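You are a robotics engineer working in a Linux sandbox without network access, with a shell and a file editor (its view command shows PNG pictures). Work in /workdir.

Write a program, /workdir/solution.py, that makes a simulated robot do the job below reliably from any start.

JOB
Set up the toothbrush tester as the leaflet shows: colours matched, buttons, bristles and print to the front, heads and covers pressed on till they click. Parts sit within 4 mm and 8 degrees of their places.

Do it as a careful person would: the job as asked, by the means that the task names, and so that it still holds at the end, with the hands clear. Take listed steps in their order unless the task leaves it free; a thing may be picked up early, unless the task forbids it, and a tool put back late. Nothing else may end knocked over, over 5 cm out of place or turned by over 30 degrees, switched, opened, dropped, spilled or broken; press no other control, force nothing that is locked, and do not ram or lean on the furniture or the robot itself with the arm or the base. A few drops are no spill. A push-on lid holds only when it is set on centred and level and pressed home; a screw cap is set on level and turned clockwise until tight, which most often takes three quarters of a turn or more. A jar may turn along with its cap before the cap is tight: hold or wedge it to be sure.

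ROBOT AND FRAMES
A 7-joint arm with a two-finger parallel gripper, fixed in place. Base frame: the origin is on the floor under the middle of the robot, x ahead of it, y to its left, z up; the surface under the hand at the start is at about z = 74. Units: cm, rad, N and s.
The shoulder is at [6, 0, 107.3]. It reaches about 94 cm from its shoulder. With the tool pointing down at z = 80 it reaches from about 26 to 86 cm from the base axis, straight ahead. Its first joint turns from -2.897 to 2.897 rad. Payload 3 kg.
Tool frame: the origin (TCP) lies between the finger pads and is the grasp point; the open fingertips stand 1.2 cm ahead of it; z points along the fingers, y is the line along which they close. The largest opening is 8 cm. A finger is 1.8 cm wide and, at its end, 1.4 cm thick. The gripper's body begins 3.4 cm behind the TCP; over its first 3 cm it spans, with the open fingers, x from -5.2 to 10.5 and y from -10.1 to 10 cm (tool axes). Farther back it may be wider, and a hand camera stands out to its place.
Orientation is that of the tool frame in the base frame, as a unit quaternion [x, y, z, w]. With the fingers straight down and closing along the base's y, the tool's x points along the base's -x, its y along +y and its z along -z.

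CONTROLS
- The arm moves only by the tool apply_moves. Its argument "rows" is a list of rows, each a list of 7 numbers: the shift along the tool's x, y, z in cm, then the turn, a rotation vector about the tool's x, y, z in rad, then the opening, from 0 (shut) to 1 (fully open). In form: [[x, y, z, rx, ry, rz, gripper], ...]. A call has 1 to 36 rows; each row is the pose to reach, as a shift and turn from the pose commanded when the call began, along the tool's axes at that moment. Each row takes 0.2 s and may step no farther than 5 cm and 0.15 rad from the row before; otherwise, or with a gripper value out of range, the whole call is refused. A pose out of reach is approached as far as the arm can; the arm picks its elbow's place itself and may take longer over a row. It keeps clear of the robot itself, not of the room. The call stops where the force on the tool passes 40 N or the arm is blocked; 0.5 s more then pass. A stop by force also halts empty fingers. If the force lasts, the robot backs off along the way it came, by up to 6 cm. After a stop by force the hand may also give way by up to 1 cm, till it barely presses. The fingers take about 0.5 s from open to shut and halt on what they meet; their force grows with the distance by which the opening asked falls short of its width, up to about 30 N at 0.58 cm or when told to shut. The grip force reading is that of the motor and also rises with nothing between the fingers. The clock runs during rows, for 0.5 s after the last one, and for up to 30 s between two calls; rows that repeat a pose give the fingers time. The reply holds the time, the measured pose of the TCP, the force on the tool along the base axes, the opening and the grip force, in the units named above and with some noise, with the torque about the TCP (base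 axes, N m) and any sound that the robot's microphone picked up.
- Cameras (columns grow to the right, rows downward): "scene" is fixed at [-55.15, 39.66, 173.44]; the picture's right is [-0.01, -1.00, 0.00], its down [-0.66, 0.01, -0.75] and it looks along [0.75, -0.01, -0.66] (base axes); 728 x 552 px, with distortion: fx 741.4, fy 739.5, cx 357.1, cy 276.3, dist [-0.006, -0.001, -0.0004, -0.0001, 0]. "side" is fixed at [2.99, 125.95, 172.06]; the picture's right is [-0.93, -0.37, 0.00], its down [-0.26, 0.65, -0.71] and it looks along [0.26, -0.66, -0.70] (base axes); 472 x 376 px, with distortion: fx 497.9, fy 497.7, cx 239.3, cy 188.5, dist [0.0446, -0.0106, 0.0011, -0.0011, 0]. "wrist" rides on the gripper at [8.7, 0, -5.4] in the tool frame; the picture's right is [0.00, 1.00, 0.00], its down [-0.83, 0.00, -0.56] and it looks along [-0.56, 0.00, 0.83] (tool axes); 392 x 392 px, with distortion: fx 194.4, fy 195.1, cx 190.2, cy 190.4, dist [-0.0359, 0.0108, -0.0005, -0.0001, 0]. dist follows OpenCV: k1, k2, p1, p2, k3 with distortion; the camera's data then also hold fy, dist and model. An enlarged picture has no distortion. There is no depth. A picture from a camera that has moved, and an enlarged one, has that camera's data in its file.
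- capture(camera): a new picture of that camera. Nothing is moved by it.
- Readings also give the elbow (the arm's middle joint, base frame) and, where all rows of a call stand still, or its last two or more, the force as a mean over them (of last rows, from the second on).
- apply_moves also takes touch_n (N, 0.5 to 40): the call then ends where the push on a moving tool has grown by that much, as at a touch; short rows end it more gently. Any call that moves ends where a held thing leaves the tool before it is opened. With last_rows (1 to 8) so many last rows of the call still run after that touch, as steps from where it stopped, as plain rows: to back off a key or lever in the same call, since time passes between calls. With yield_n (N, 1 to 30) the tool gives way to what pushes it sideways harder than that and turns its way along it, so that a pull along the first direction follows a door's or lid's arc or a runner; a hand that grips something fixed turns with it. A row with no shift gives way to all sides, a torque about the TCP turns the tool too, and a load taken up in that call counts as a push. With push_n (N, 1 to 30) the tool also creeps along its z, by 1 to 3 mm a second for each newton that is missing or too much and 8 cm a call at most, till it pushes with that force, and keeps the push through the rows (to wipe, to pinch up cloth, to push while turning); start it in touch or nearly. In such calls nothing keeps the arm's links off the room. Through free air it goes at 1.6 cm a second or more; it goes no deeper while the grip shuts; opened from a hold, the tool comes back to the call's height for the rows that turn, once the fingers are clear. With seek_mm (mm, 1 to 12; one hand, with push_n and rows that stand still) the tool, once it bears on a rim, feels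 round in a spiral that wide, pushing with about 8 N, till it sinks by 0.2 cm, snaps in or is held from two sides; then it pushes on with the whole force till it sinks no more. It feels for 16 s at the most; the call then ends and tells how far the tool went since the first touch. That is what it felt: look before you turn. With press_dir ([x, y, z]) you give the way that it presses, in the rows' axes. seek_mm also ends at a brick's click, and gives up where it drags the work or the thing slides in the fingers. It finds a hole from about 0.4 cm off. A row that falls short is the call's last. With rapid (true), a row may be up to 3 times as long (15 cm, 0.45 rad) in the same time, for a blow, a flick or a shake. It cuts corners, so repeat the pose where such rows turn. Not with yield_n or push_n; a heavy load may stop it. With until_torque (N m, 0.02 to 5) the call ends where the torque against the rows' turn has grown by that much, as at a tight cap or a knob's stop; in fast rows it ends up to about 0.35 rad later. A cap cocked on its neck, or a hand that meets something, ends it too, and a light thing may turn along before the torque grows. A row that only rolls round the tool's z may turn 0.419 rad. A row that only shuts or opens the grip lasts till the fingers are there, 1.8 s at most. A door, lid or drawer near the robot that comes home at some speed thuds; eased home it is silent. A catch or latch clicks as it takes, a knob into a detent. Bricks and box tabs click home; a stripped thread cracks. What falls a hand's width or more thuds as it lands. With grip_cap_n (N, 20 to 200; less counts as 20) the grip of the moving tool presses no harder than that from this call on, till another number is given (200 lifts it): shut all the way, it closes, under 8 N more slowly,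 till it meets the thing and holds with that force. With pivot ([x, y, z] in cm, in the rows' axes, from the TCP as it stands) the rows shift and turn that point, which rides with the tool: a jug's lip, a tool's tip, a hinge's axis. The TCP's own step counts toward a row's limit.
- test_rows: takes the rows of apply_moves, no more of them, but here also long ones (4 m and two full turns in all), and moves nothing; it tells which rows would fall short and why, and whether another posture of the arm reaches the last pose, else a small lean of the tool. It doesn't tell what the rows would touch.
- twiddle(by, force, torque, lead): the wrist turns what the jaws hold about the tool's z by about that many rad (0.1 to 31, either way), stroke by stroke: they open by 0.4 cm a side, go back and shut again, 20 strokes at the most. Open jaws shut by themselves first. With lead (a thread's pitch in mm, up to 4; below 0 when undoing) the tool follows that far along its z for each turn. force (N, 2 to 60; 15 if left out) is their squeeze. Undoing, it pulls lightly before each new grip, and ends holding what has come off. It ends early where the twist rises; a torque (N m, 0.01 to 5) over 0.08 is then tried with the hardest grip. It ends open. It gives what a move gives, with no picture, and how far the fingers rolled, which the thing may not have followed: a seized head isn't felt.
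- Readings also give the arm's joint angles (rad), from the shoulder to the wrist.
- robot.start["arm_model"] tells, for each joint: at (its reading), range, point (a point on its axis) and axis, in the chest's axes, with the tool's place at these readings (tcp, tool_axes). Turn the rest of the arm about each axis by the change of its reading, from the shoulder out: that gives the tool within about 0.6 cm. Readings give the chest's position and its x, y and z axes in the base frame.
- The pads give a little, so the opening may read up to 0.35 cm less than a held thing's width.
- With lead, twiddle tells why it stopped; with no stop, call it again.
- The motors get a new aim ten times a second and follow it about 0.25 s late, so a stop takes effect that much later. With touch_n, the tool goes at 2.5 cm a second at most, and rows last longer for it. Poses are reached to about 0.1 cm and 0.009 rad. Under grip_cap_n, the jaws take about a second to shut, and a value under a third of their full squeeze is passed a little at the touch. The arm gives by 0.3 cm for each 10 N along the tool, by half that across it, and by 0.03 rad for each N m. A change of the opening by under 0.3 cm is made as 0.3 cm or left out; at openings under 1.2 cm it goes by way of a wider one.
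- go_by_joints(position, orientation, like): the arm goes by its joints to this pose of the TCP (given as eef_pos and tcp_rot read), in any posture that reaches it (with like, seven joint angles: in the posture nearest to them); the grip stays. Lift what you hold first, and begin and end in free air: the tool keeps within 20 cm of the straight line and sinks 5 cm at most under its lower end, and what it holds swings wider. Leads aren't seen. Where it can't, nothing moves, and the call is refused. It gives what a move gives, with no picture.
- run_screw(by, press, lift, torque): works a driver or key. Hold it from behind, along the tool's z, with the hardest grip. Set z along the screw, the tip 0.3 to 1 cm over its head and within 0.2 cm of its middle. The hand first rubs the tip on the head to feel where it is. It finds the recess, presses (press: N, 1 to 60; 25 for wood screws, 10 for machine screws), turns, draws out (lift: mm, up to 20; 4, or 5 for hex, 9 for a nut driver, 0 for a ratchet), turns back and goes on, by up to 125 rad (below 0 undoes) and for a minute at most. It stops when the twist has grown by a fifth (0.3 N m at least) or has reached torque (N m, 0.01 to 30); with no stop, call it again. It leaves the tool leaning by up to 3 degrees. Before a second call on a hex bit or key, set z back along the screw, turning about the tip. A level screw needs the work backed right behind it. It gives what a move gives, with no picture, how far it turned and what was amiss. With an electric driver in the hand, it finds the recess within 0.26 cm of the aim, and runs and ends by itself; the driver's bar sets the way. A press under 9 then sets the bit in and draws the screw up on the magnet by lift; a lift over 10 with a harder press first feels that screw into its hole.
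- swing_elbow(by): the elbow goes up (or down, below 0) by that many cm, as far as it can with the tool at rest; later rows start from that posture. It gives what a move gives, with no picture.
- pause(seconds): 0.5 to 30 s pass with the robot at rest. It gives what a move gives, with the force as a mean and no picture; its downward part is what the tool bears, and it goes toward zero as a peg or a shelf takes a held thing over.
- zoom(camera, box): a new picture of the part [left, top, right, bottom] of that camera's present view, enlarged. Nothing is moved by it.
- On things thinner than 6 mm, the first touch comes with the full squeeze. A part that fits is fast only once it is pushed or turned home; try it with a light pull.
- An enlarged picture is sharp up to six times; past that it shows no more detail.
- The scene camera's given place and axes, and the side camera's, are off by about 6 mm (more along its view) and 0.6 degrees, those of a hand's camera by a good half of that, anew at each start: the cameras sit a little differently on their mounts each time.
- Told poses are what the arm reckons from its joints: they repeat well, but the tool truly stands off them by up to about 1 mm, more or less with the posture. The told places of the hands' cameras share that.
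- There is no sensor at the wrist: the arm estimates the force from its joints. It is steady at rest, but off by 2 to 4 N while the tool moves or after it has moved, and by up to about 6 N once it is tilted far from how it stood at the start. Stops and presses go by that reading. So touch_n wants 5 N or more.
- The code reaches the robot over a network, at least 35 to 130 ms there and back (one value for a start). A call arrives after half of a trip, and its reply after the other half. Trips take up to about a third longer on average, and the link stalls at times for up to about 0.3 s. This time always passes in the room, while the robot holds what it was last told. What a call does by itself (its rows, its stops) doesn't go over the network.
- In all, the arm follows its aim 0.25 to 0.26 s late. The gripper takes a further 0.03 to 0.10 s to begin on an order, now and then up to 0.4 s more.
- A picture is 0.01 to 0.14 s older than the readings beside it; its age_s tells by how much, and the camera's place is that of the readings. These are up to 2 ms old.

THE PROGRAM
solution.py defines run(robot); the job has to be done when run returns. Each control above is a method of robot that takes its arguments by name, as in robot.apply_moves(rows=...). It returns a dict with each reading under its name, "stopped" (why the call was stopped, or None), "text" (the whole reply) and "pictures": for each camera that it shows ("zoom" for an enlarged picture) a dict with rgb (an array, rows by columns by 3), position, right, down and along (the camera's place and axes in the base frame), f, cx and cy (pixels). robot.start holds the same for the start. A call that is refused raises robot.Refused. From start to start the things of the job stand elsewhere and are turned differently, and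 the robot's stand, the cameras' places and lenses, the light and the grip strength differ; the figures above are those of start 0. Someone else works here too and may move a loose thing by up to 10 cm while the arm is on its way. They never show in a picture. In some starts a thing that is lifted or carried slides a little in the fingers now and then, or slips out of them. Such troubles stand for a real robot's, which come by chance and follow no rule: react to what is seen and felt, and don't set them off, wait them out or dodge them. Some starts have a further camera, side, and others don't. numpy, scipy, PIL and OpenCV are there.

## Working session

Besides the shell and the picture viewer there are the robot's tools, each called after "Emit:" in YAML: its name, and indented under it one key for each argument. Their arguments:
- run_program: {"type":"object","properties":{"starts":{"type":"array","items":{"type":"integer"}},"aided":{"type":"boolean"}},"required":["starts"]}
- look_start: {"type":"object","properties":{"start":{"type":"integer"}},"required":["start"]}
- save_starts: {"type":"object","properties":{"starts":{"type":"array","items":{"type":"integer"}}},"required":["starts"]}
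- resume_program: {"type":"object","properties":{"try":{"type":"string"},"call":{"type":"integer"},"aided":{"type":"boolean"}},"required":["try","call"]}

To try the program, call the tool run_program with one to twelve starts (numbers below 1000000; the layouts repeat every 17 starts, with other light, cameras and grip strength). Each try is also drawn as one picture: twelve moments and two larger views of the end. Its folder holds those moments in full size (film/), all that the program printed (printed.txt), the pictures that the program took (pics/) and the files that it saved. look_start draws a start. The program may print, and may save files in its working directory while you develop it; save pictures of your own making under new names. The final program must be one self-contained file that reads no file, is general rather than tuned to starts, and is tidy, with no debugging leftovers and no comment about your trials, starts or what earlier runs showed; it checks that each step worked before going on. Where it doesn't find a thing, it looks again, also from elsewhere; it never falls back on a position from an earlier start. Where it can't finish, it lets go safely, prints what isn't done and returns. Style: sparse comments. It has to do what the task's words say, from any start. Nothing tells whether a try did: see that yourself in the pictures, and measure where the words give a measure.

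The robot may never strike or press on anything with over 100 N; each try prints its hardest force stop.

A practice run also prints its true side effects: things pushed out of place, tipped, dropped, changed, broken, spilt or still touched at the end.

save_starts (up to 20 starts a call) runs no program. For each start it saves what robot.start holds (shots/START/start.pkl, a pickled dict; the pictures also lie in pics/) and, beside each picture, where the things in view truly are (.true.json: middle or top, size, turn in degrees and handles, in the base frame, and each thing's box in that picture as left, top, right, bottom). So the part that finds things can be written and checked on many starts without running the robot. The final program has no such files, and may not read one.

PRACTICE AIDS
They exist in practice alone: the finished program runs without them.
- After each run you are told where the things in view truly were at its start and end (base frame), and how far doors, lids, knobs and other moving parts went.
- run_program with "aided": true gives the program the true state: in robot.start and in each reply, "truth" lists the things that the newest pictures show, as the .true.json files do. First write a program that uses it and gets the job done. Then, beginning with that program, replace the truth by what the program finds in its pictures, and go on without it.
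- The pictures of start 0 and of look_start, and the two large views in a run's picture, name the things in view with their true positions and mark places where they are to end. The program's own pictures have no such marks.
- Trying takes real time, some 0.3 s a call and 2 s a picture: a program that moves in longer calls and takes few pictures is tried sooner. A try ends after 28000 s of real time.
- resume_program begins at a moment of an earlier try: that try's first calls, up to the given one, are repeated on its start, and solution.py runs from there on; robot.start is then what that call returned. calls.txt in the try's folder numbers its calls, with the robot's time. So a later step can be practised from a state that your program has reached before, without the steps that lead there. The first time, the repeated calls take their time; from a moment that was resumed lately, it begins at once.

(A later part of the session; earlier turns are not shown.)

```bash
cd /workdir && ls runs | tail -12; cat lg.sh; cat dev.py; cat xd.py xd6.py; ls runs/037_start349*
```

```text
036_start346
036_start347
036_start348
036_start349
036_start350
036_start351
037_start340
037_start341
037_start346
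037_start347
037_start349
037_start351
# short log of a run
for d in runs/$1*; do echo "== $d"; grep -v "^  sight.*True\|^  held True\|^  short\|^  grasp\|^  stock  \|TOUCH\|snap$\|^  push True\|^MOUNT \|^TAKE\|^  CONFIRMED\|^  calibrate\|^  limbs gap [1-9][0-9]\|^  limbs gap [4-9]\|examined err.*tilt 0\.[0-9].0 \|^REGRIP\|^MOUNT_CARD\|^SET_DOWN card\|is set up" $d/out.txt | cut -c1-${2:-170} | head -${3:-25}; done

# ---- development harness
import sys, pickle, traceback, time as _time
_run=run
def _tt(tr):
    KIND={'brush cradle':('cradle','white'),'back card':('card','sky'),'tester plinth':('plinth','blue'),'leaflet':('leaflet','white')}
    out=[]
    for t in tr:
        n=t['name']; w=n.split(); kind,ink=KIND.get(n) or ((n,'grey') if 'holder' in n else (w[-1],w[0])); out.append((kind,ink,t))
    return out
def run(robot):
    global fit
    sys.stdout=open('out.txt','w',buffering=1); np.set_printoptions(precision=2,suppress=True,linewidth=200)
    S=dict(truth=[],n=0,t=0,views=[],fits=[],last={},q=[])
    def uv(p):
        T=S['job'].plinth.T; return None if T is None else apply(inverse(T),p).round(1)
    S['uv']=uv
    class R:
        start=robot.start; Refused=robot.Refused
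        def __getattr__(self,name):
            f=getattr(robot,name)
            def g(**k):
                if name=='apply_moves' and 'job' in S and globals().get('meddle'): meddle(S,k)
                r=f(**k); S['n']+=1; S['t']=r.get('time_s',S['t']); S['text']=r.get('text','') if name=='apply_moves' else S.get('text','')
                if 'joint angles' in r and name!='zoom': S['q'].append((S['n'],r['joint angles'],r['eef_pos'],r['tcp_rot']))
                if r.get('truth'):
                    S['truth']=_tt(r['truth'])
                    for kind,ink,t in S['truth']:
                        if kind=='cradle': continue
                        o=S['last'].get(t['name']); S['last'][t['name']]=t
                        if o and 'job' in S and not (S['job'].held and (S['job'].held.kind,S['job'].held.ink)==(kind,ink)) and norm(np.array(o['centre'])-t['centre'])>0.8: print(f"   !! {t['name']} {o['centre']} {o['yaw']} -> {t['centre']} {t['yaw']} tilt {t['tilt']} uv {uv(t['centre'])}")
                if name=='apply_moves' and (r['stopped'] or r.get('heard')): print(f"   [{S['n']}] {({a:b for a,b in k.items() if a not in ('rows','press_dir')})} uv {uv(r['eef_pos'])} F {r['force']} op {r['opening']} {str(r['stopped'])[8:].split(';')[0].replace('the force on the tool changed by as much as was asked','TOUCH')} {r.get('heard','')}")
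                return r
            return g
    z0=Eye.zoom
    def zoom(self,*a,**k):
        v=z0(self,*a,**k); v.id=len(S['views']); v.truth=S['truth']; v.call=S['n']
        S['views'].append(dict(rgb=v.rgb.astype(np.uint8),f=v.f,cx=v.centre[0],cy=v.centre[1],tool=v.tool,at=self.arm.at.copy(),camera=v.camera,opening=self.arm.opening,truth=S['truth'],call=S['n'])); return v
    Eye.zoom=zoom
    f0=fit
    def fit(views,thing,T,slack,reach,others=(),frame=None):
        r=f0(views,thing,T,slack,reach,others,frame)
        S['fits'].append(dict(views=[v.id for v in views],kind=thing.kind,ink=thing.ink,T0=T,T=r.T,share=r.share,slack=slack,reach=reach,frame=frame,others=[(o.kind,o.ink,o.T) for o in others if o is not thing and o.kind!='fingers']))
        return r
    def err(thing,T=None):
        T=thing.T if T is None else T
        if T is None: return 'None'
        c=[t for k,i,t in S['truth'] if (k,i)==(thing.kind,thing.ink)]
        m=apply(T,(thing.shape.vertices.min(0)+thing.shape.vertices.max(0))/2)
        if not c: return f'{m}'
        t=min(c,key=lambda t:norm(t['centre']-m)); per={'cradle':np.pi,'cover':np.pi/2}.get(thing.kind,2*np.pi)
        return f"err {m-t['centre']} yaw {np.degrees(wrap(yaw_of(T)-np.radians(t['yaw']),per)):.1f} tilt {np.degrees(angle(T[:3,2],Z)):.1f}/{t['tilt']}"
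    def bad(thing):
        c=[t for k,i,t in S['truth'] if (k,i)==(thing.kind,thing.ink)]
        return c and min(norm((t['centre']-thing.middle())[:2]) for t in c)>0.6
    def trace(cls,name,after=None,before=None):
        f=getattr(cls,name)
        def g(self,*a,**k):
            if before: print(before(self,*a))
            n=len(S['fits']); r=f(self,*a,**k)
            if after: print(after(self,r,*a),'share %.2f v%s'%(max([x['share'] for x in S['fits'][n:]]),S['fits'][-1]['views'][-1]) if len(S['fits'])>n else '')
            return r
        setattr(cls,name,g)
    trace(Table,'take_stock',lambda s,r,*a:'  stock '+'; '.join(f'{t.name} {err(t)}' for t in [*s.holders.values(),*s.parts] if not t.done and (t.T is None or bad(t))))
    trace(Job,'sight',lambda s,r,t,*a:f'  sight {t.name} {r} {err(t)}')
    trace(Job,'sight_held',lambda s,r:f"  held {r} op {s.arm.opening} slip {(s.grip@S['grip0'])[:3,3]} {np.degrees(rotvec(s.grip@S['grip0']))} {err(s.held)}")
    def took(s,r,p,*a):
        S['grip0']=g=inverse(s.grip); return f'  grasp {g[:3,3]} yaw {np.degrees(twist_of(g)):.0f} lean {angle(g[:3,2],-Z):.2f} opening {s.arm.opening}'
    trace(Job,'take',took,lambda s,p,*a:f"TAKE {p.name} call {S['n']} t {S['t']}")
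    for nm in ('mount','mount_card','set_down','regrip','press_top','drag','free','straighten','slide'): trace(Job,nm,None,lambda s,p,*a,nm=nm:f"{nm.upper()} {p.name} call {S['n']} t {S['t']}")
    trace(Job,'push',lambda s,r,*a:f'  push {r} F {s.arm.force} short {s.short_of(s.held) if s.held else 0:.2f}')
    trace(Job,'examine',lambda s,r,p:f'  examined {err(p)} up {p.T[2,:3]} uv {uv(p.middle())}')
    trace(Job,'confirm',lambda s,r,p,*a:f'  {"CONFIRMED" if p.done else "UNSEATED"} {p.name} {err(p)}')
    trace(Eye,'calibrate',lambda s,r,*a:f'  calibrate {r:.2f} {s.mount[:3,3]-CAMERA[:3,3]} {np.degrees(rotvec(inverse(CAMERA)@s.mount))} {err(a[1])}')
    trace(Job,'survey',None,lambda s:f"SURVEY call {S['n']}")
    th0=Arm.through
    def through(self,st,*a,**k):
        r=th0(self,st,*a,**k)
        if not r:
            o=inverse(self.at)@st[-1]; 'left the tool' in S['text'] or print('  !! fell short',S['n'],o[:3,3],rotvec(o),'q',self.joints,'model',self.solve(st[-1]),S['text'][-120:].replace('\n',' '))
        return r
    Arm.through=through
    tk0=Job.lift
    def lift(self,p,g):
        a=self.arm; m=a.solve(a.at); Sf=self.planner.surfaces(p); c,rad=a.limbs(a.joints); gap=(cdist(c,Sf).min(1)-rad).min()
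        dev=-1 if m is None else norm(c-a.limbs(m)[0])[:4].max()
        if gap<3.5 or not 0<=dev<1.2: print(f'  limbs gap {gap:.1f} dev {dev:.1f} q {a.joints}')
        tk0(self,p,g); S['grip0']=inverse(self.grip)
    Job.lift=lift
    at0=Job.attempt
    def attempt(self,step,*a):
        def w(*a):
            try: step(*a)
            except (ValueError,cv2.error,robot.Refused): traceback.print_exc(file=sys.stdout); raise
        return at0(self,w,*a)
    Job.attempt=attempt
    i0=Job.__init__
    def init(self,r): S['job']=self; i0(self,r)
    Job.__init__=init
    try: (globals().get('experiment') or _run)(R())
    except Exception: traceback.print_exc(file=sys.stdout)
    if 'job' not in S: sys.stdout.close(); sys.stdout=sys.__stdout__; print(open('out.txt').read()); return
    j=S['job']; print('END calls',S['n'],'t',S['t'],'done',sum(p.done for p in j.table.parts))
    pickle.dump(S['q'],open('q.pkl','wb'))
    pickle.dump((S['views'],S['fits'],j.eye.mount),open('log.pkl','wb'))
    sys.stdout.close(); sys.stdout=sys.__stdout__

# forced drops (my own opening of the fingers), to test the recoveries
def meddle(S,k):
    j=S['job']; p=j.held
    if 'plan' not in S:
        rng=np.random.default_rng(int(abs(j.arm.at[:3,3]).sum()*1000+abs(j.eye.lens['f'])*1000)); S['plan']=PLAN(rng); print('PLAN',S['plan'])
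    if not p or len(k)>1 or len(k['rows'])<2: return
    for item in S['plan']:
        idx,h=item
        if j.table.parts[idx] is not p: continue
        goal=j.goal(p)
        for i,r in enumerate(k['rows']):
            T=j.arm.aim@pose(r[:3],turn(r[3:6]))@j.grip; z=p.points(T)[:,2].min()-TABLE
            if (z>h if h else norm(T[:2,3]-goal[:2,3])<1.5 and T[2,3]>goal[2,3]+1.5):
                rows=k['rows'][:30]; 
                if len(k['rows'])>30: return
                rows=[list(x) for x in rows]+[list(rows[-1]) for _ in range(max(0,i+7-len(rows)))]
                for x in rows[i:i+3]: x[6]=min(1,(j.arm.opening+2)/8)
                k['rows']=rows[:36]; S['plan'].remove(item); print(f"FORCED DROP {p.name} h {h} at uv {S['uv'](T[:3,3])}"); return
def PLAN(rng): return [(6,[13,18][rng.integers(2)]),(7,18),(8,[18,0][rng.integers(2)]),(9+int(rng.integers(3)),13)]
calls.txt
film
film.png
log.pkl
out.txt
pics
printed.txt
q.pkl
solution.py
```

```bash
cd /workdir && cat src/3_*.py src/4_*.py | head -560
```

```text
# ---------------------------------------------------------------- pictures

CAMERA = pose((8.67, 0, -5.34), turn(-0.5971 * Y) @ turn(np.pi / 2 * Z))
INKS = {
    "teal": (-1, 0.8, 0.2), "pink": (1, -1, 0), "blue": (-0.5, -0.5, 1), "sky": (-1, 0, 1),
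    "black": (-0.33, -0.33, -0.33), "grey": (-0.33, -0.33, -0.33), "white": (0.4, 0.4, 0.2),
}


class View:
    """A picture, with its camera's pose and what of the hand is in the way."""

    def __init__(self, picture, camera, blinds=()):
        self.rgb = np.asarray(picture["rgb"])[..., :3].astype(np.float32)
        self.smooth = cv2.GaussianBlur(self.rgb, (0, 0), 0.9)
        self.f, self.centre = picture["f"], np.array([picture["cx"], picture["cy"]])
        self.camera = camera
        self.size = np.array(self.rgb.shape[1::-1])
        self.blind = self.draw(blinds, grow=2 + int(self.f / 150))

    def project(self, points):
        q = (points - self.camera[:3, 3]) @ self.camera[:3, :3]
        return self.centre + self.f * q[..., :2] / np.maximum(q[..., 2:], 0.3)

    def draw(self, pieces, grow=0):
        mask = np.zeros(self.rgb.shape[:2], np.uint8)
        for piece in pieces:
            corners = np.clip(self.project(piece), -1e4, 1e4) * 16
            cv2.fillConvexPoly(mask, cv2.convexHull(corners.astype(np.int32)), 1, shift=4)
        if grow:
            mask = cv2.dilate(mask, cv2.getStructuringElement(cv2.MORPH_ELLIPSE, (2 * grow + 1,) * 2))
        return mask > 0

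    def sample(self, pixels, image=None):
        pixels = np.asarray(pixels, np.float32).reshape(-1, *np.shape(pixels)[-2:])
        return cv2.remap(self.smooth if image is None else image, pixels, None, cv2.INTER_CUBIC,
                         borderMode=cv2.BORDER_REPLICATE)

    def shows(self, pixels, border=3):
        inside = ((pixels >= border) & (pixels < self.size - border)).all(-1)
        col, row = np.clip(pixels, 0, self.size - 1).astype(int).T
        return inside & ~self.blind[row, col]

    def scale(self, point):
        return self.f / ((point - self.camera[:3, 3]) @ self.camera[:3, 2])


def rim(view, vertices, T, step):
    """Points along the outline of a convex piece, their outward normals in the picture, and that outline."""
    pixels = view.project(apply(T, vertices))
    a = cv2.convexHull(pixels.astype(np.float32), returnPoints=False)[:, 0]
    b = np.roll(a, -1)
    run = pixels[b] - pixels[a]
    length = np.maximum(norm(run), 1e-6)
    normals = np.c_[run[:, 1], -run[:, 0]] / length[:, None]
    normals *= np.sign(((pixels[a] - pixels[a].mean(0)) * normals).sum())
    n = int(np.clip(length.sum() / step, 8, 400))
    # A board that is seen edge-on shows its place only by its two ends, so these count for more.
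    edge_on = len(vertices) == 8 and cv2.contourArea(pixels[a].astype(np.float32)) < 0.02 * length.sum() ** 2
    tips = edge_on & (length > 2) & (length < 0.04 * length.sum())
    length = np.where(tips, 0.2 * length.sum(), length)
    ends = np.cumsum(length)
    along = (np.arange(n) + 0.5) * ends[-1] / n
    k = np.searchsorted(ends, along)
    t = 1 - (ends[k] - along) / length[k]
    t = np.where(tips[k], 0.35 + 0.3 * t, t)[:, None]
    return vertices[a[k]] * (1 - t) + vertices[b[k]] * t, normals[k], (pixels[a], normals)


def outline(view, thing, T, others=(), step=5):
    """The edges of a thing that the view should show, as (points in the thing's frame, normals, ink)."""
    rims = [rim(view, vertices, T, step) for vertices, _ in thing.shape.solids]
    edges = []
    for i, ((points, normals, _), (_, ink)) in enumerate(zip(rims, thing.shape.solids)):
        pixels = view.project(apply(T, points))
        keep = view.shows(pixels)
        for j, (_, _, (corners, sides)) in enumerate(rims):
            if j != i:
                keep &= ((pixels + 1.5 * normals) @ sides.T - (corners * sides).sum(1)).max(1) > 0.5
        edges.append((points[keep], normals[keep], ink or thing.ink))
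    for vertices, ink, normal in thing.shape.marks:
        if angle(T[:3, :3] @ normal, view.camera[:3, 3] - apply(T, vertices.mean(0))) < 1.25:
            points, normals, _ = rim(view, vertices, T, step * 0.6)
            keep = view.shows(view.project(apply(T, points)))
            edges.append((points[keep], normals[keep], ink))
    for other in others:
        seen = [~other.hides(view.camera[:3, 3], apply(T, points)) for points, _, _ in edges]
        edges = [(points[keep], normals[keep], ink) for (points, normals, ink), keep in zip(edges, seen)]
    return [edge for edge in edges if len(edge[0])]


def in_front(view, thing, T, others):
    """Those of the other things that may hide some of this one."""
    pixels = view.project(thing.points(T))
    low, high = pixels.min(0) - 15, pixels.max(0) + 15
    spans = [(other, view.project(other.points())) for other in others if other is not thing]
    return [other for other, span in spans if (span.max(0) > low).all() and (span.min(0) < high).all()]


def find_edges(view, pixels, normals, ink, reach):
    """Searches along each normal for the edge of a patch of that ink; gives its offset and how clear it is."""
    offsets = np.arange(-np.ceil(reach) - 3, np.ceil(reach) + 3.1, 0.5)
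    spots = pixels[:, None] + normals[:, None] * offsets[:, None]
    side = 1.3 * normals[:, None, ::-1] * (1, -1)
    profile = (view.sample(spots) + view.sample(spots + side) + view.sample(spots - side)) / 3
    slope = np.gradient(profile, axis=1) * 2
    steep = norm(slope) / np.sqrt(3)
    fall = np.maximum(-slope @ np.array(INKS.get(ink, (0, 0, 0))), 0.35 * steep)
    level = profile.mean(2) + 15
    score = np.sqrt(fall / level) * np.exp(-0.5 * (offsets / (0.8 * reach + 0.5)) ** 2)
    score[:, :6] = score[:, -6:] = 0
    rows = np.arange(len(pixels))[:, None]
    near = score.argmax(1)[:, None].clip(4, len(offsets) - 5) + np.arange(-3, 4)
    best = near[rows, steep[rows, near].argmax(1)[:, None]]
    a, b, c = (steep[rows, best + k][:, 0] for k in (-1, 0, 1))
    offset = offsets[best[:, 0]] + 0.5 * np.clip(0.5 * (a - c) / np.minimum(a - 2 * b + c, -1e-6), -1, 1)
    clear = np.clip((fall / level)[rows, near].max(1) / 0.012 - 0.5, 0, 1) * (b >= np.maximum(a, c))
    return offset, clear


def matches(view, thing, T, reach, others=()):
    """Pairs the thing's outline with edges in the picture: points, normals, found pixels and weights."""
    found = []
    for points, normals, ink in outline(view, thing, T, others):
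        pixels = view.project(apply(T, points))
        offset, clear = find_edges(view, pixels, normals, ink, reach)
        found.append((points, normals, pixels + normals * offset[:, None], clear))
    if not found:
        return np.zeros((0, 3)), np.zeros((0, 2)), np.zeros((0, 2)), np.zeros(0)
    return tuple(np.concatenate(part) for part in zip(*found))


@dataclass
class Fit:
    T: np.ndarray
    met: int        # points of the outline that lie on an edge in the pictures
    missed: int

    @property
    def share(self):
        return self.met / max(self.met + self.missed, 25)


def fit(views, thing, T, slack, reach, others=(), frame=None):
    """Fits the thing's outline to the views, from pose T. slack is how far it may be off along and about the
    axes of frame (by default the room's axes at its middle), and reach how far its edges may be. Several views
    may each be a little off sideways, as the arm's error differs with its posture."""
    frame = pose(thing.middle(T)) if frame is None else frame
    local = inverse(frame) @ T
    scales = [max(view.scale(thing.middle(T)), 0) for view in views]
    wobble = [0.06 * (len(views) > 1)] * 2 * len(views)
    prior = 1 / np.maximum([*slack, 0.2 + 0.01 * min(scales), *wobble], 1e-5) ** 2
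    screens = [in_front(view, thing, T, others) for view in views]
    x = np.zeros(len(prior))

    def seen_in(k):
        return shifted(T, views[k].camera[:3, :2] @ x[7 + 2 * k:9 + 2 * k])

    for share in (1, 1, 0.6, 0.35, 0.2, 0.1, 0, 0):
        spans = [np.clip(share * reach * scale, 2 + 0.03 * scale, 70) for scale in scales]
        pairs = [matches(view, thing, seen_in(k), spans[k], screens[k]) for k, view in enumerate(views)]
        for _ in range(4):
            H, g, met = np.diag(prior), -prior * x, []
            for k, (view, (points, normals, found, clear)) in enumerate(zip(views, pairs)):
                world = apply(seen_in(k), points)
                pixels = view.project(world)
                miss = ((found - pixels) * normals).sum(1) - x[6]
                depth = (world - view.camera[:3, 3]) @ view.camera[:3, 2]
                pull = np.c_[view.f * normals, -((pixels - view.centre) * normals).sum(1)] / depth[:, None]
                sideways = np.kron(np.eye(len(views))[k], pull[:, :2])
                pull = pull @ view.camera[:3, :3].T @ frame[:3, :3]
                J = np.c_[pull, np.cross(apply(inverse(frame), world) - x[:3], pull), np.ones(len(miss)), sideways]
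                weight = 0.25 * clear / (1 + (miss / (0.35 * spans[k])) ** 2) ** 2 / max(1, 0.2 * spans[k]) ** 2
                H += J.T @ (J * weight[:, None])
                g += J.T @ (miss * weight)
                met.append((clear > 0.3) & (abs(miss) < 1.0 + 0.012 * scales[k]))
            x += np.linalg.solve(H, g)
            T = frame @ pose(x[:3], turn(x[3:6])) @ local
    met = np.concatenate(met)
    return Fit(T, int(met.sum()), int((~met).sum()))


def fit_held(view, part, tool, grip, opening, others, far=False):
    """Fits a part between the fingers; it counts as having slid only if that agrees clearly better."""
    fingers = Thing("fingers", "grey", tool, shape=Shape([(piece, None) for piece in finger_pieces(opening)]))
    settings = dict(others=[*others, fingers], frame=tool)
    if part.kind == "card":
        slack = (0.1, 0.05, 0.1, 0.01, 0.005, 0.01)
        still = fit([view], part, tool @ grip, slack, 0.3, **settings)
        starts = [tool @ grip @ pose(along * X) for along in np.arange(-3, 3.1, 0.3)]
        slid = still if still.share > 0.55 else best_fit([view], part, starts, slack, 0.3, **settings)
        return slid if slid.share > 0.9 else still
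    roll = 0.03 if part.kind in ROUND else 0.005
    still = fit([view], part, tool @ grip, (0.04, 0.04, 0.04, 0.005, 0.005, roll), 0.1, **settings)
    slides, slack = [(0, 0, 0)], (0.4, 0.05, 0.4, 0.01, 0.1, 3 * roll)
    if far:
        slides = product(np.linspace(-0.6, 0.6, 7), np.arange(-0.7, 3.6, 0.7), [0])
    elif part.kind == "head" and still.share < 0.92:
        slides = product((0, -0.15, 0.15), np.arange(-0.4, 1.1, 0.2), (0, -0.25, 0.25, -0.5, 0.5))
    elif still.share < 0.85:
        slides = product((0, -0.2, 0.2), (0, 0.5, 1.0), (0, -0.25, 0.25) if part.kind in ROUND else [0])
    starts = [shifted(tool @ pose(R=turn(swing * Y)) @ grip, -drop * Z) @ standing(0, 0, 0, spin)
              for swing, drop, spin in slides]
    slid = best_fit([view], part, starts, slack, 0.4, **settings)
    return fit([view], part, slid.T, slack, 0.15, **settings) if slid.share > still.share + 0.05 else still


def best_fit(views, thing, starts, *settings, **options):
    fits = [fit(views, thing, T, *settings, **options) for T in starts]
    return max(fits, key=lambda found: (thing.points(found.T)[:, 2].min() > TABLE - 0.4, found.met - found.missed))


# ---------------------------------------------------------------- finding things

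# Bounds of brightness, log(red / green) and log(blue / green), all relative to the table.
TONES = {
    "teal": ((0.15, 1.4), (-9, -0.45), (-0.1, 0.32)),
    "pink": ((0.35, 2.0), (0.22, 9), (0.05, 0.4)),
    "blue": ((0.15, 1.0), (-9, 0.0), (0.36, 9)),
    "sky": ((0.6, 2.0), (-0.7, -0.09), (0.08, 0.45)),
    "white": ((1.2, 9), (-0.11, 0.09), (-0.07, 0.16)),
    "black": ((-9, 0.43), (-0.3, 0.2), (-0.03, 0.3)),
    "grey": ((0.15, 0.7), (-0.22, 0.12), (0.04, 0.28)),
    "table": ((0.62, 1.35), (-0.12, 0.12), (-0.1, 0.11)),
}


@lru_cache(200)
def ink_map(view, ink, local=False):
    """How well each pixel agrees with an ink, from 0 to 1."""
    colour = view.smooth / np.median(view.smooth[~view.blind], 0)
    log, bright = np.log(colour + 0.03), colour.mean(2)
    if local:
        around = cv2.medianBlur(np.clip(bright[::4, ::4] * 100, 0, 255).astype(np.uint8), 15)
        bright = bright / np.clip(cv2.resize(around, view.size) / 100, 0.92, 1.25)
    tones = bright, log[..., 0] - log[..., 1], log[..., 2] - log[..., 1]
    return np.prod([np.clip(np.minimum(tone - low, high - tone) / soft + 0.5, 0, 1)
                    for tone, (low, high), soft in zip(tones, TONES[ink], (0.16, 0.1, 0.08))], 0)


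def probes(thing, rest):
    """Points that show the thing's ink from above, and points just round it, for a thing at that pose."""
    if thing.kind in ("leaflet", "card"):
        half, low, high, lean = (21, 1, 26.5, 0.53) if thing.kind == "leaflet" else (10, 5, 14, 0)
        board = rest @ pose(R=np.c_[X, Y, Z + lean * Y])
        across, up = np.linspace(1 - half, half - 1, 8), np.linspace(low, high - 1, 5)
        around = box((-half - 2, half + 2), (0,), up), box(across[::2], (0,), (-2, high + 2))
        return apply(board, box(across, (0,), up)), apply(board, np.vstack(around))
    solids = thing.shape.solids[:1] if thing.kind == "cradle" else thing.shape.solids
    body = np.vstack([vertices for vertices, ink in solids if not ink])
    middle, half = (body.max(0) + body.min(0)) / 2, np.ptp(body, axis=0) / 2
    counts = np.clip(half + 0.25, 1, 6).astype(int)
    steps = [np.linspace(-1, 1, n) * max(0.55 * h, h - 0.9) * (n > 1) for h, n in zip(half, counts)]
    inner, body = apply(rest, box(*steps) + middle), apply(rest, body)
    top = body[:, 2].max()
    inner[:, 2] += (top - inner[:, 2]) * (0.6 if top < TABLE + 4 else 0.15)
    corners = cv2.boxPoints(cv2.minAreaRect(body[:, :2].astype(np.float32)))
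    outer = []
    for a, b in zip(corners, np.roll(corners, 1, 0)):
        away = unit((a + b) / 2 - corners.mean(0)) * (0.8 + 0.3 * min(top - TABLE, 3))
        outer += [(*(a + t * (b - a) + away), inner[:, 2].mean()) for t in (0.15, 0.5, 0.85)]
    return inner, np.array(outer)


def patch(centre, radius, step):
    span = np.arange(-radius, radius + 0.01, step)
    return box(centre[0] + span, centre[1] + span, (0,))


def search(views, thing, rests, spots, others):
    """Tries the thing at all spots, resting in each of the given ways; gives the best pose and its score."""
    known = [(other, piece) for other in others for piece in other.pieces()]
    alike = [piece for other, piece in known if other.kind == "leaflet" or other.ink == thing.ink
             or (thing.ink == "black" and other.ink == "grey" and other.kind != thing.kind + " holder")]
    inks, rings = [], []
    for view in views:
        ink = ring = np.where(view.draw(alike, grow=3), 0.15, ink_map(view, thing.ink, thing.kind == "cradle"))
        if thing.kind in ("cradle", "cover"):
            ring = np.maximum(ink, (1 - ink_map(view, "table")) * ~view.draw([piece for _, piece in known], grow=3))
< truncated lines 282-291 >
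... total[:, 1]).clip(0))

    level = probes(thing, rests[0])[0].mean(0) * Z
    spots = spots[inked(spots, level[None], [cv2.dilate(image, np.ones((13, 13))) for image in inks]) > 0.3]
    for refuted in thing.refuted:
        spots = spots[norm(spots[:, :2] - refuted[:2]) > 1.5]
    best = None, 0.0
    for rest in rests if len(spots) else ():
        inner, outer = probes(thing, rest)
        places = spots - inner.mean(0) * (1, 1, 0)
        score = inked(places, inner, inks) - inked(places, outer, rings)
        if score.max() > best[1]:
            ties = places[(score > score.max() - 0.03) & (norm(places - places[score.argmax()]) < 3)]
            best = shifted(rest, ties.mean(0)), score.max()
    return best


# ---------------------------------------------------------------- what stands where

STORED = {"handle": 0.6, "head": 1.2, "card": 0.4}      # height of a part's foot in its holder
STAND = 30                                              # radius of the robot's stand
FLAT = (1.5, 1.5, 0, 0, 0, 0.2)
TIPS = {                                                # turns from upright in which a fallen part may rest
    "cradle": [0 * X, 1.57 * X, 1.57 * Y, 2.7 * X, 2.6 * Y],
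    "handle": [tip * X for tip in (0, 1.57, 1.3, 1.85, 0.9)],
    "head": [tip * X for tip in (0, 1.57, 1.3, 1.85)],
    "cover": [0 * X, 1.57 * X, np.pi * X],
    "card": [tip * X for tip in (0, 1.57, -1.57, 1.3, -1.3, 0.6, -0.6)],
}


def likenesses(thing, T):
    """The turns of a thing about its own axis that look much alike."""
    count, period = {"cradle": (2, np.pi), "cover": (2, np.pi / 2), "handle": (16, 2 * np.pi),
                     "head": (8, 2 * np.pi)}.get(thing.kind, (1, 0))
    return [T @ standing(0, 0, 0, k * period / count) for k in range(count)]


def missing(views, part):
    """Whether most of the views lack the part's colour at its place."""
    core = apply(part.T, np.outer((0.3, 0.5, 0.7), Z) * part.shape.solids[0][0][:, 2].max())
    inked = [view.sample(view.project(core), ink_map(view, part.ink, part.kind == "cradle")).mean()
             for view in views if view.shows(view.project(core)).all()]
    return bool(inked) and np.median(inked) < 0.5


def button_angle(view, T):
    return angle(-T[:3, 1], view.camera[:3, 3] - apply(T, 9.5 * Z))


def shows_button(views, T):
    """Whether one of the views shows a handle's white button where that pose has it."""
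    for view in views:
        button, body = view.sample(view.project(apply(T, [(0, -1.26, 9.5), (0, -1.26, 10.8)])))[0, :, 1]
        if button_angle(view, T) < 1.25 and button > 1.25 * body + 10:
            return True
    return False


class Table:
    """The things of the job, and where they were last seen."""

    def __init__(self):
        self.plinth, self.leaflet = Thing("plinth", "blue"), Thing("leaflet", "white")
        self.holders = {kind: Thing(name + " holder", "grey")
                        for kind, name in (("handle", "handle"), ("head", "head"), ("card", "poster"))}
        self.parts = [Thing("cradle", "white") for _ in POCKETS]
        self.parts += [Thing(kind, ink) for kind in ("handle", "head", "cover") for ink in COLOURS]
        self.parts.append(Thing("card", "sky"))
        self.views = []
        self.edge = None        # a pose on the table's front edge, with y inwards

    def known(self, *but):
        things = self.plinth, self.leaflet, *self.holders.values(), *self.parts
        return [thing for thing in things if thing.T is not None and thing not in but]

    def ground(self, spots, inset=0.0):
        """The height over the table of the plinth or holder that is under each spot."""
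        heights = np.zeros(len(spots))
        for stand in self.known(self.leaflet, *self.parts):
            top = stand.shape.solids[0][0].max(0)
            heights[(abs(apply(inverse(stand.T), spots))[:, :2] < top[:2] - inset).all(1)] = top[2]
        return heights

    def seek(self, views, thing, centre, radius):
        """Looks for an upright thing round a centre; notes its pose if it is there."""
        large = np.ptp(thing.shape.vertices[:, 0]) > 10
        count = 22 if large else 8 if thing.kind == "cradle" else 1
        yaws = np.arctan2(centre[1], centre[0]) - np.pi / 2 + wrap(np.arange(count) * np.pi / count, np.pi)
        rests = [standing(0, 0, TABLE + STORED.get(thing.kind, 0), yaw) for yaw in yaws]
        T, score = search(views, thing, rests, patch(centre, radius, 1.0 if large else 0.45), self.known(thing))
        thing.T = None
        if score > (0.6 if thing.kind == "cover" else 0.33):
            starts = [T] if thing.kind in ROUND else likenesses(thing, T)
            slack = FLAT[:5] + (0 if thing.kind in ROUND else 0.2,)
            found = best_fit(views, thing, starts, slack, 3 if large else 0.7, self.known())
            thing.T = found.T if found.share > 0.45 else None if large else T
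        return thing.T is not None

    def seek_stored(self, views, part):
        """Looks for a part in the sockets of its holder."""
        holder = self.holders[part.kind]
        if holder.T is None:
            return False
        sockets = apply(holder.T, box(SOCKETS[part.kind], (0,), (0,))) * (1, 1, 0)
        rest = pose((0, 0, TABLE + STORED[part.kind]), holder.T[:3, :3])
        T, score = search(views, part, [rest], np.vstack([patch(s, 0.3, 0.15) for s in sockets]), self.known(part))
        part.T = shifted(rest, sockets[norm(sockets - T[:3, 3]).argmin()]) if score > 0.2 else None
        return part.T is not None

    def guesses(self, views, part, spots):
        """For each way that a fallen part may rest, the pose that its colour suggests; the likeliest first."""
        found, heights = [], self.ground(spots)
        low = (part.kind in self.holders) | (self.ground(spots, 1.5) == 0)
        spots = np.vstack([spots[low], (spots + np.outer(heights, Z))[heights > 0]])
        for tip in TIPS[part.kind]:
            rests = [part.resting(turn(yaw * Z) @ turn(tip)) for yaw in np.arange(24) * np.pi / 12]
            found.append(search(views, part, rests, spots, self.known(part)))
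        return [T for T, score in sorted(found, key=lambda guess: -guess[1]) if score > 0.3]

    def settle(self, views, part):
        """Measures the whole pose of a fallen part in close views; tells whether it is there."""
        starts, pivot = [part.T], pose(part.shape.vertices.mean(0))
        for T in self.guesses(views, part, patch(part.middle(), 3, 0.3)):
            if part.kind in ROUND:
                ends = [T] if T[2, 2] > 0.9 else [T, T @ pivot @ pose(R=turn(np.pi * Y)) @ inverse(pivot)]
                starts += [end @ standing(0, 0, 0, k * np.pi / 2) for end in ends for k in range(4)]
            else:
                middle = pose(part.middle(T))
                yaws = np.arange(12) * np.pi / 6 if part.kind != "card" else (0, np.pi)
                starts += [middle @ standing(0, 0, 0, yaw) @ inverse(middle) @ T for yaw in yaws]
        settings = (1, 1, 0.5, 0.1, 0.1, 0.3), 0.6 + 0.06 * part.size, self.known()
        found = best_fit(views, part, starts, *settings)
        if found.share < 0.9:
            centred = [shifted(T, (part.middle(found.T) - part.middle(T)) * (1, 1, 0)) for T in starts]
            found = best_fit(views, part, [found.T] + centred, *settings)
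        # A cradle's outline is the same either way up, but its peg cannot be sunk in what it rests on.
        peg = apply(found.T, [3.2 * Z])
        if part.kind == "cradle" and peg[0, 2] < TABLE + self.ground(peg)[0] - 0.4:
            found.T = found.T @ pose(2.2 * Z, turn(np.pi * X))
        starts = likenesses(part, found.T)
        if part.kind == "handle":
            unseen = max(starts, key=lambda T: min(button_angle(view, T) for view in views))
            starts = [T @ standing(0, 0, 0, spin) for T in starts if shows_button(views, T)
                      for spin in (0, -0.2, 0.2, -0.4, 0.4)] or [unseen]
        found = best_fit(views, part, starts, (0.5, 0.5, 0.5, 0.2, 0.2, 0.2), 0.4, self.known())
        middle = part.middle(found.T)
        if found.share <= 0.6 or middle[2] < TABLE + self.ground(middle[None], 0.2)[0] - 0.3:
            return False
        lowest = min(part.points(found.T), key=lambda point: point[2])
        sunk = TABLE + self.ground(lowest[None])[0] - lowest[2]
        part.T = shifted(found.T, sunk * (abs(sunk) < 0.4) * Z)
        part.faced = part.kind != "handle" or shows_button(views, found.T)
        # One end of a fallen part can pass for a cover of its colour.
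        for other in self.parts:
            if other is not part and other.ink == part.ink and other.T is not None and not other.done:
                if other.kind == "cover" and norm(apply(part.T, part.shape.skin) - other.middle()).min() < 0.8:
                    other.refuted, other.T = (*other.refuted, other.middle()), None
        return True

    def tell_front(self, views, card):
        """Turns the card's pose to agree with its print, which has a dark band at the foot. Its back is plain."""
        view = max(views, key=lambda view: abs(unit(apply(inverse(card.T), view.camera[:3, 3]))[1]))
        reds = []
        for z in (3.0, 7.0, 11.0):
            points = apply(card.T, box(np.arange(-9, 9.1, 0.5), (0,), (z,)))
            free = ~np.any([other.hides(view.camera[:3, 3], points) for other in self.known(card)], 0)
            reds.append(np.median(view.sample(view.project(points[free if free.any() else ~free]))[..., 0]))
        foot, top = np.array(reds)[::2] < 0.6 * reds[1]
        if (foot or top) != (apply(inverse(card.T), view.camera[:3, 3])[1] < 0):
            card.T = card.T @ standing(0, 0, 0, np.pi)
        swung_round = card.lost is not None and abs(card.T[2, 2]) < 0.3 and card.T[:3, 0] @ card.lost[:3, 0] < 0
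        if not foot and (top or swung_round):
            card.T = card.T @ pose(14 * Z, turn(np.pi * Y))

    def take_stock(self, views, held=None):
        """Finds the leaflet, the holders and the loose parts; gives the parts that it could not find."""
        self.views, centre = views, self.plinth.T[:3, 3]
        if self.edge is None:
            self.find_edge()
        loose = [part for part in self.parts if not (part.done or part.clicked or part is held)]
        before = {part: part.T for part in loose}
        for part in loose:
            part.T = None
        self.follow(views, self.leaflet, centre, 60)
        for kind in ("card", "handle", "head", "cradle", "cover"):
            parts = sorted((part for part in loose if part.kind == kind and not part.fallen),
                           key=lambda part: part.ink != "pink")
            holder = self.holders.get(kind)
            if holder and parts and self.seek(views, parts[0], centre, 65):
                self.follow(views, holder, parts[0].T[:3, 3], 8)
            elif holder and holder.T is not None:
                self.follow(views, holder, holder.T[:3, 3], 14)
            for part in parts:
                if kind in ROUND and self.seek_stored(views, part):
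                    continue
                if kind == "card" or before[part] is None or not self.seek(views, part, before[part][:3, 3], 0.9):
                    self.seek(views, part, centre, 65)
        for part in loose:
            if part.fallen:
                part.T = next(iter(self.guesses(views, part, patch(centre, 65, 0.6))), None)
        return [part for part in loose if part.T is None]

    def follow(self, views, thing, centre, radius):
        """Looks for a large thing unless it is seen where it was. It keeps its pose if it is not found."""
        before = thing.T
        if before is None or fit(views, thing, before, (0.2, 0.2, 0, 0, 0, 0.01), 0.3, self.known()).share < 0.6:
            if not self.seek(views, thing, centre, radius):
                thing.T = before

    def bare(self, points):
        """Whether the last wide pictures show the bare table at all these points."""
        seen = np.zeros(len(points))
        for view in self.views:
            pixels = view.project(points)
            seen = np.maximum(seen, view.sample(pixels, ink_map(view, "table"))[0] * view.shows(pixels))
        return seen > 0.6

    def bears(self, part, T):
        """Whether the table reaches under the whole of the part, were it at T."""
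        points = part.points(T)
        corners = cv2.boxPoints(cv2.minAreaRect(points[:, :2].astype(np.float32)))
        return self.bare(np.c_[corners, np.full(4, TABLE)]).all()

    def find_edge(self):
        """Finds the table's front edge, as the clearest long step in colour before the plinth."""
        depths, clearest = np.arange(-45, -8, 0.2), 0.03
        for yaw in np.linspace(-0.2, 0.2, 81):
            frame, steps = self.plinth.T @ standing(0, 0, 0, yaw), []
            for view in self.views:
                pixels = view.project(apply(frame, box(np.arange(-45, 46, 3), depths, (0,))))
                colours = np.log(view.sample(pixels)[0].clip(0) + 5).reshape(-1, len(depths), 3)
                seen = view.shows(pixels).reshape(-1, len(depths))
                steps.append(np.ma.array(norm(colours[:, 2:] - colours[:, :-2]), mask=~(seen[:, 2:] & seen[:, :-2])))
            steps = np.ma.vstack(steps)
            clear = np.where(steps.count(0) > 30, np.ma.median(steps, 0).filled(0), 0)
            if clear.max() > clearest:
                clearest, self.edge = clear.max(), frame @ pose(depths[clear.argmax() + 1] * Y)

    def inset(self, points):
        """How far points lie inside the table's front edge."""
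        return np.inf if self.edge is None else apply(inverse(self.edge), points)[..., 1]

    def gap(self, points):
        """How far a set of points keeps over the table, or else beyond its edge and the robot's stand."""
        beyond = np.minimum(-self.inset(points), norm(points[..., :2]) - STAND)
        return np.maximum(points[..., 2].min(-1) - TABLE, beyond.min(-1))

    def read_labels(self, view):
        """Gives each part its place, by the colours of the labels on the plinth's front."""
        spots = [view.project(apply(self.plinth.T, box(u + np.linspace(-1.5, 1.5, 7), (-6,), (1.3, 1.5, 1.7))))
                 for u in POCKETS]
        labels = np.log([np.median(view.sample(pixels)[0], 0) + 3 for pixels in spots])
        redness = labels[:, 0] - labels[:, 1]
        teal, black, pink = np.argsort(redness)
        if min(redness[pink] - redness[black], redness[black] - redness[teal]) < 0.2:
            return False
        for k, pocket in enumerate((teal, pink, black)):
            cradle, handle, head, cover = self.parts[k:12:3]
            cradle.base, cradle.seat = self.plinth, (POCKETS[pocket], -1.2, 2.3)
            handle.base, handle.seat = cradle, (0, 0, 2.2)
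            head.base, head.seat = handle, (0, 0, 13.0)
            cover.base, cover.seat = head, (0, -0.3, 5.1)
        self.parts[-1].base, self.parts[-1].seat = self.plinth, (0, 4.6, 1.2)
        return True
```

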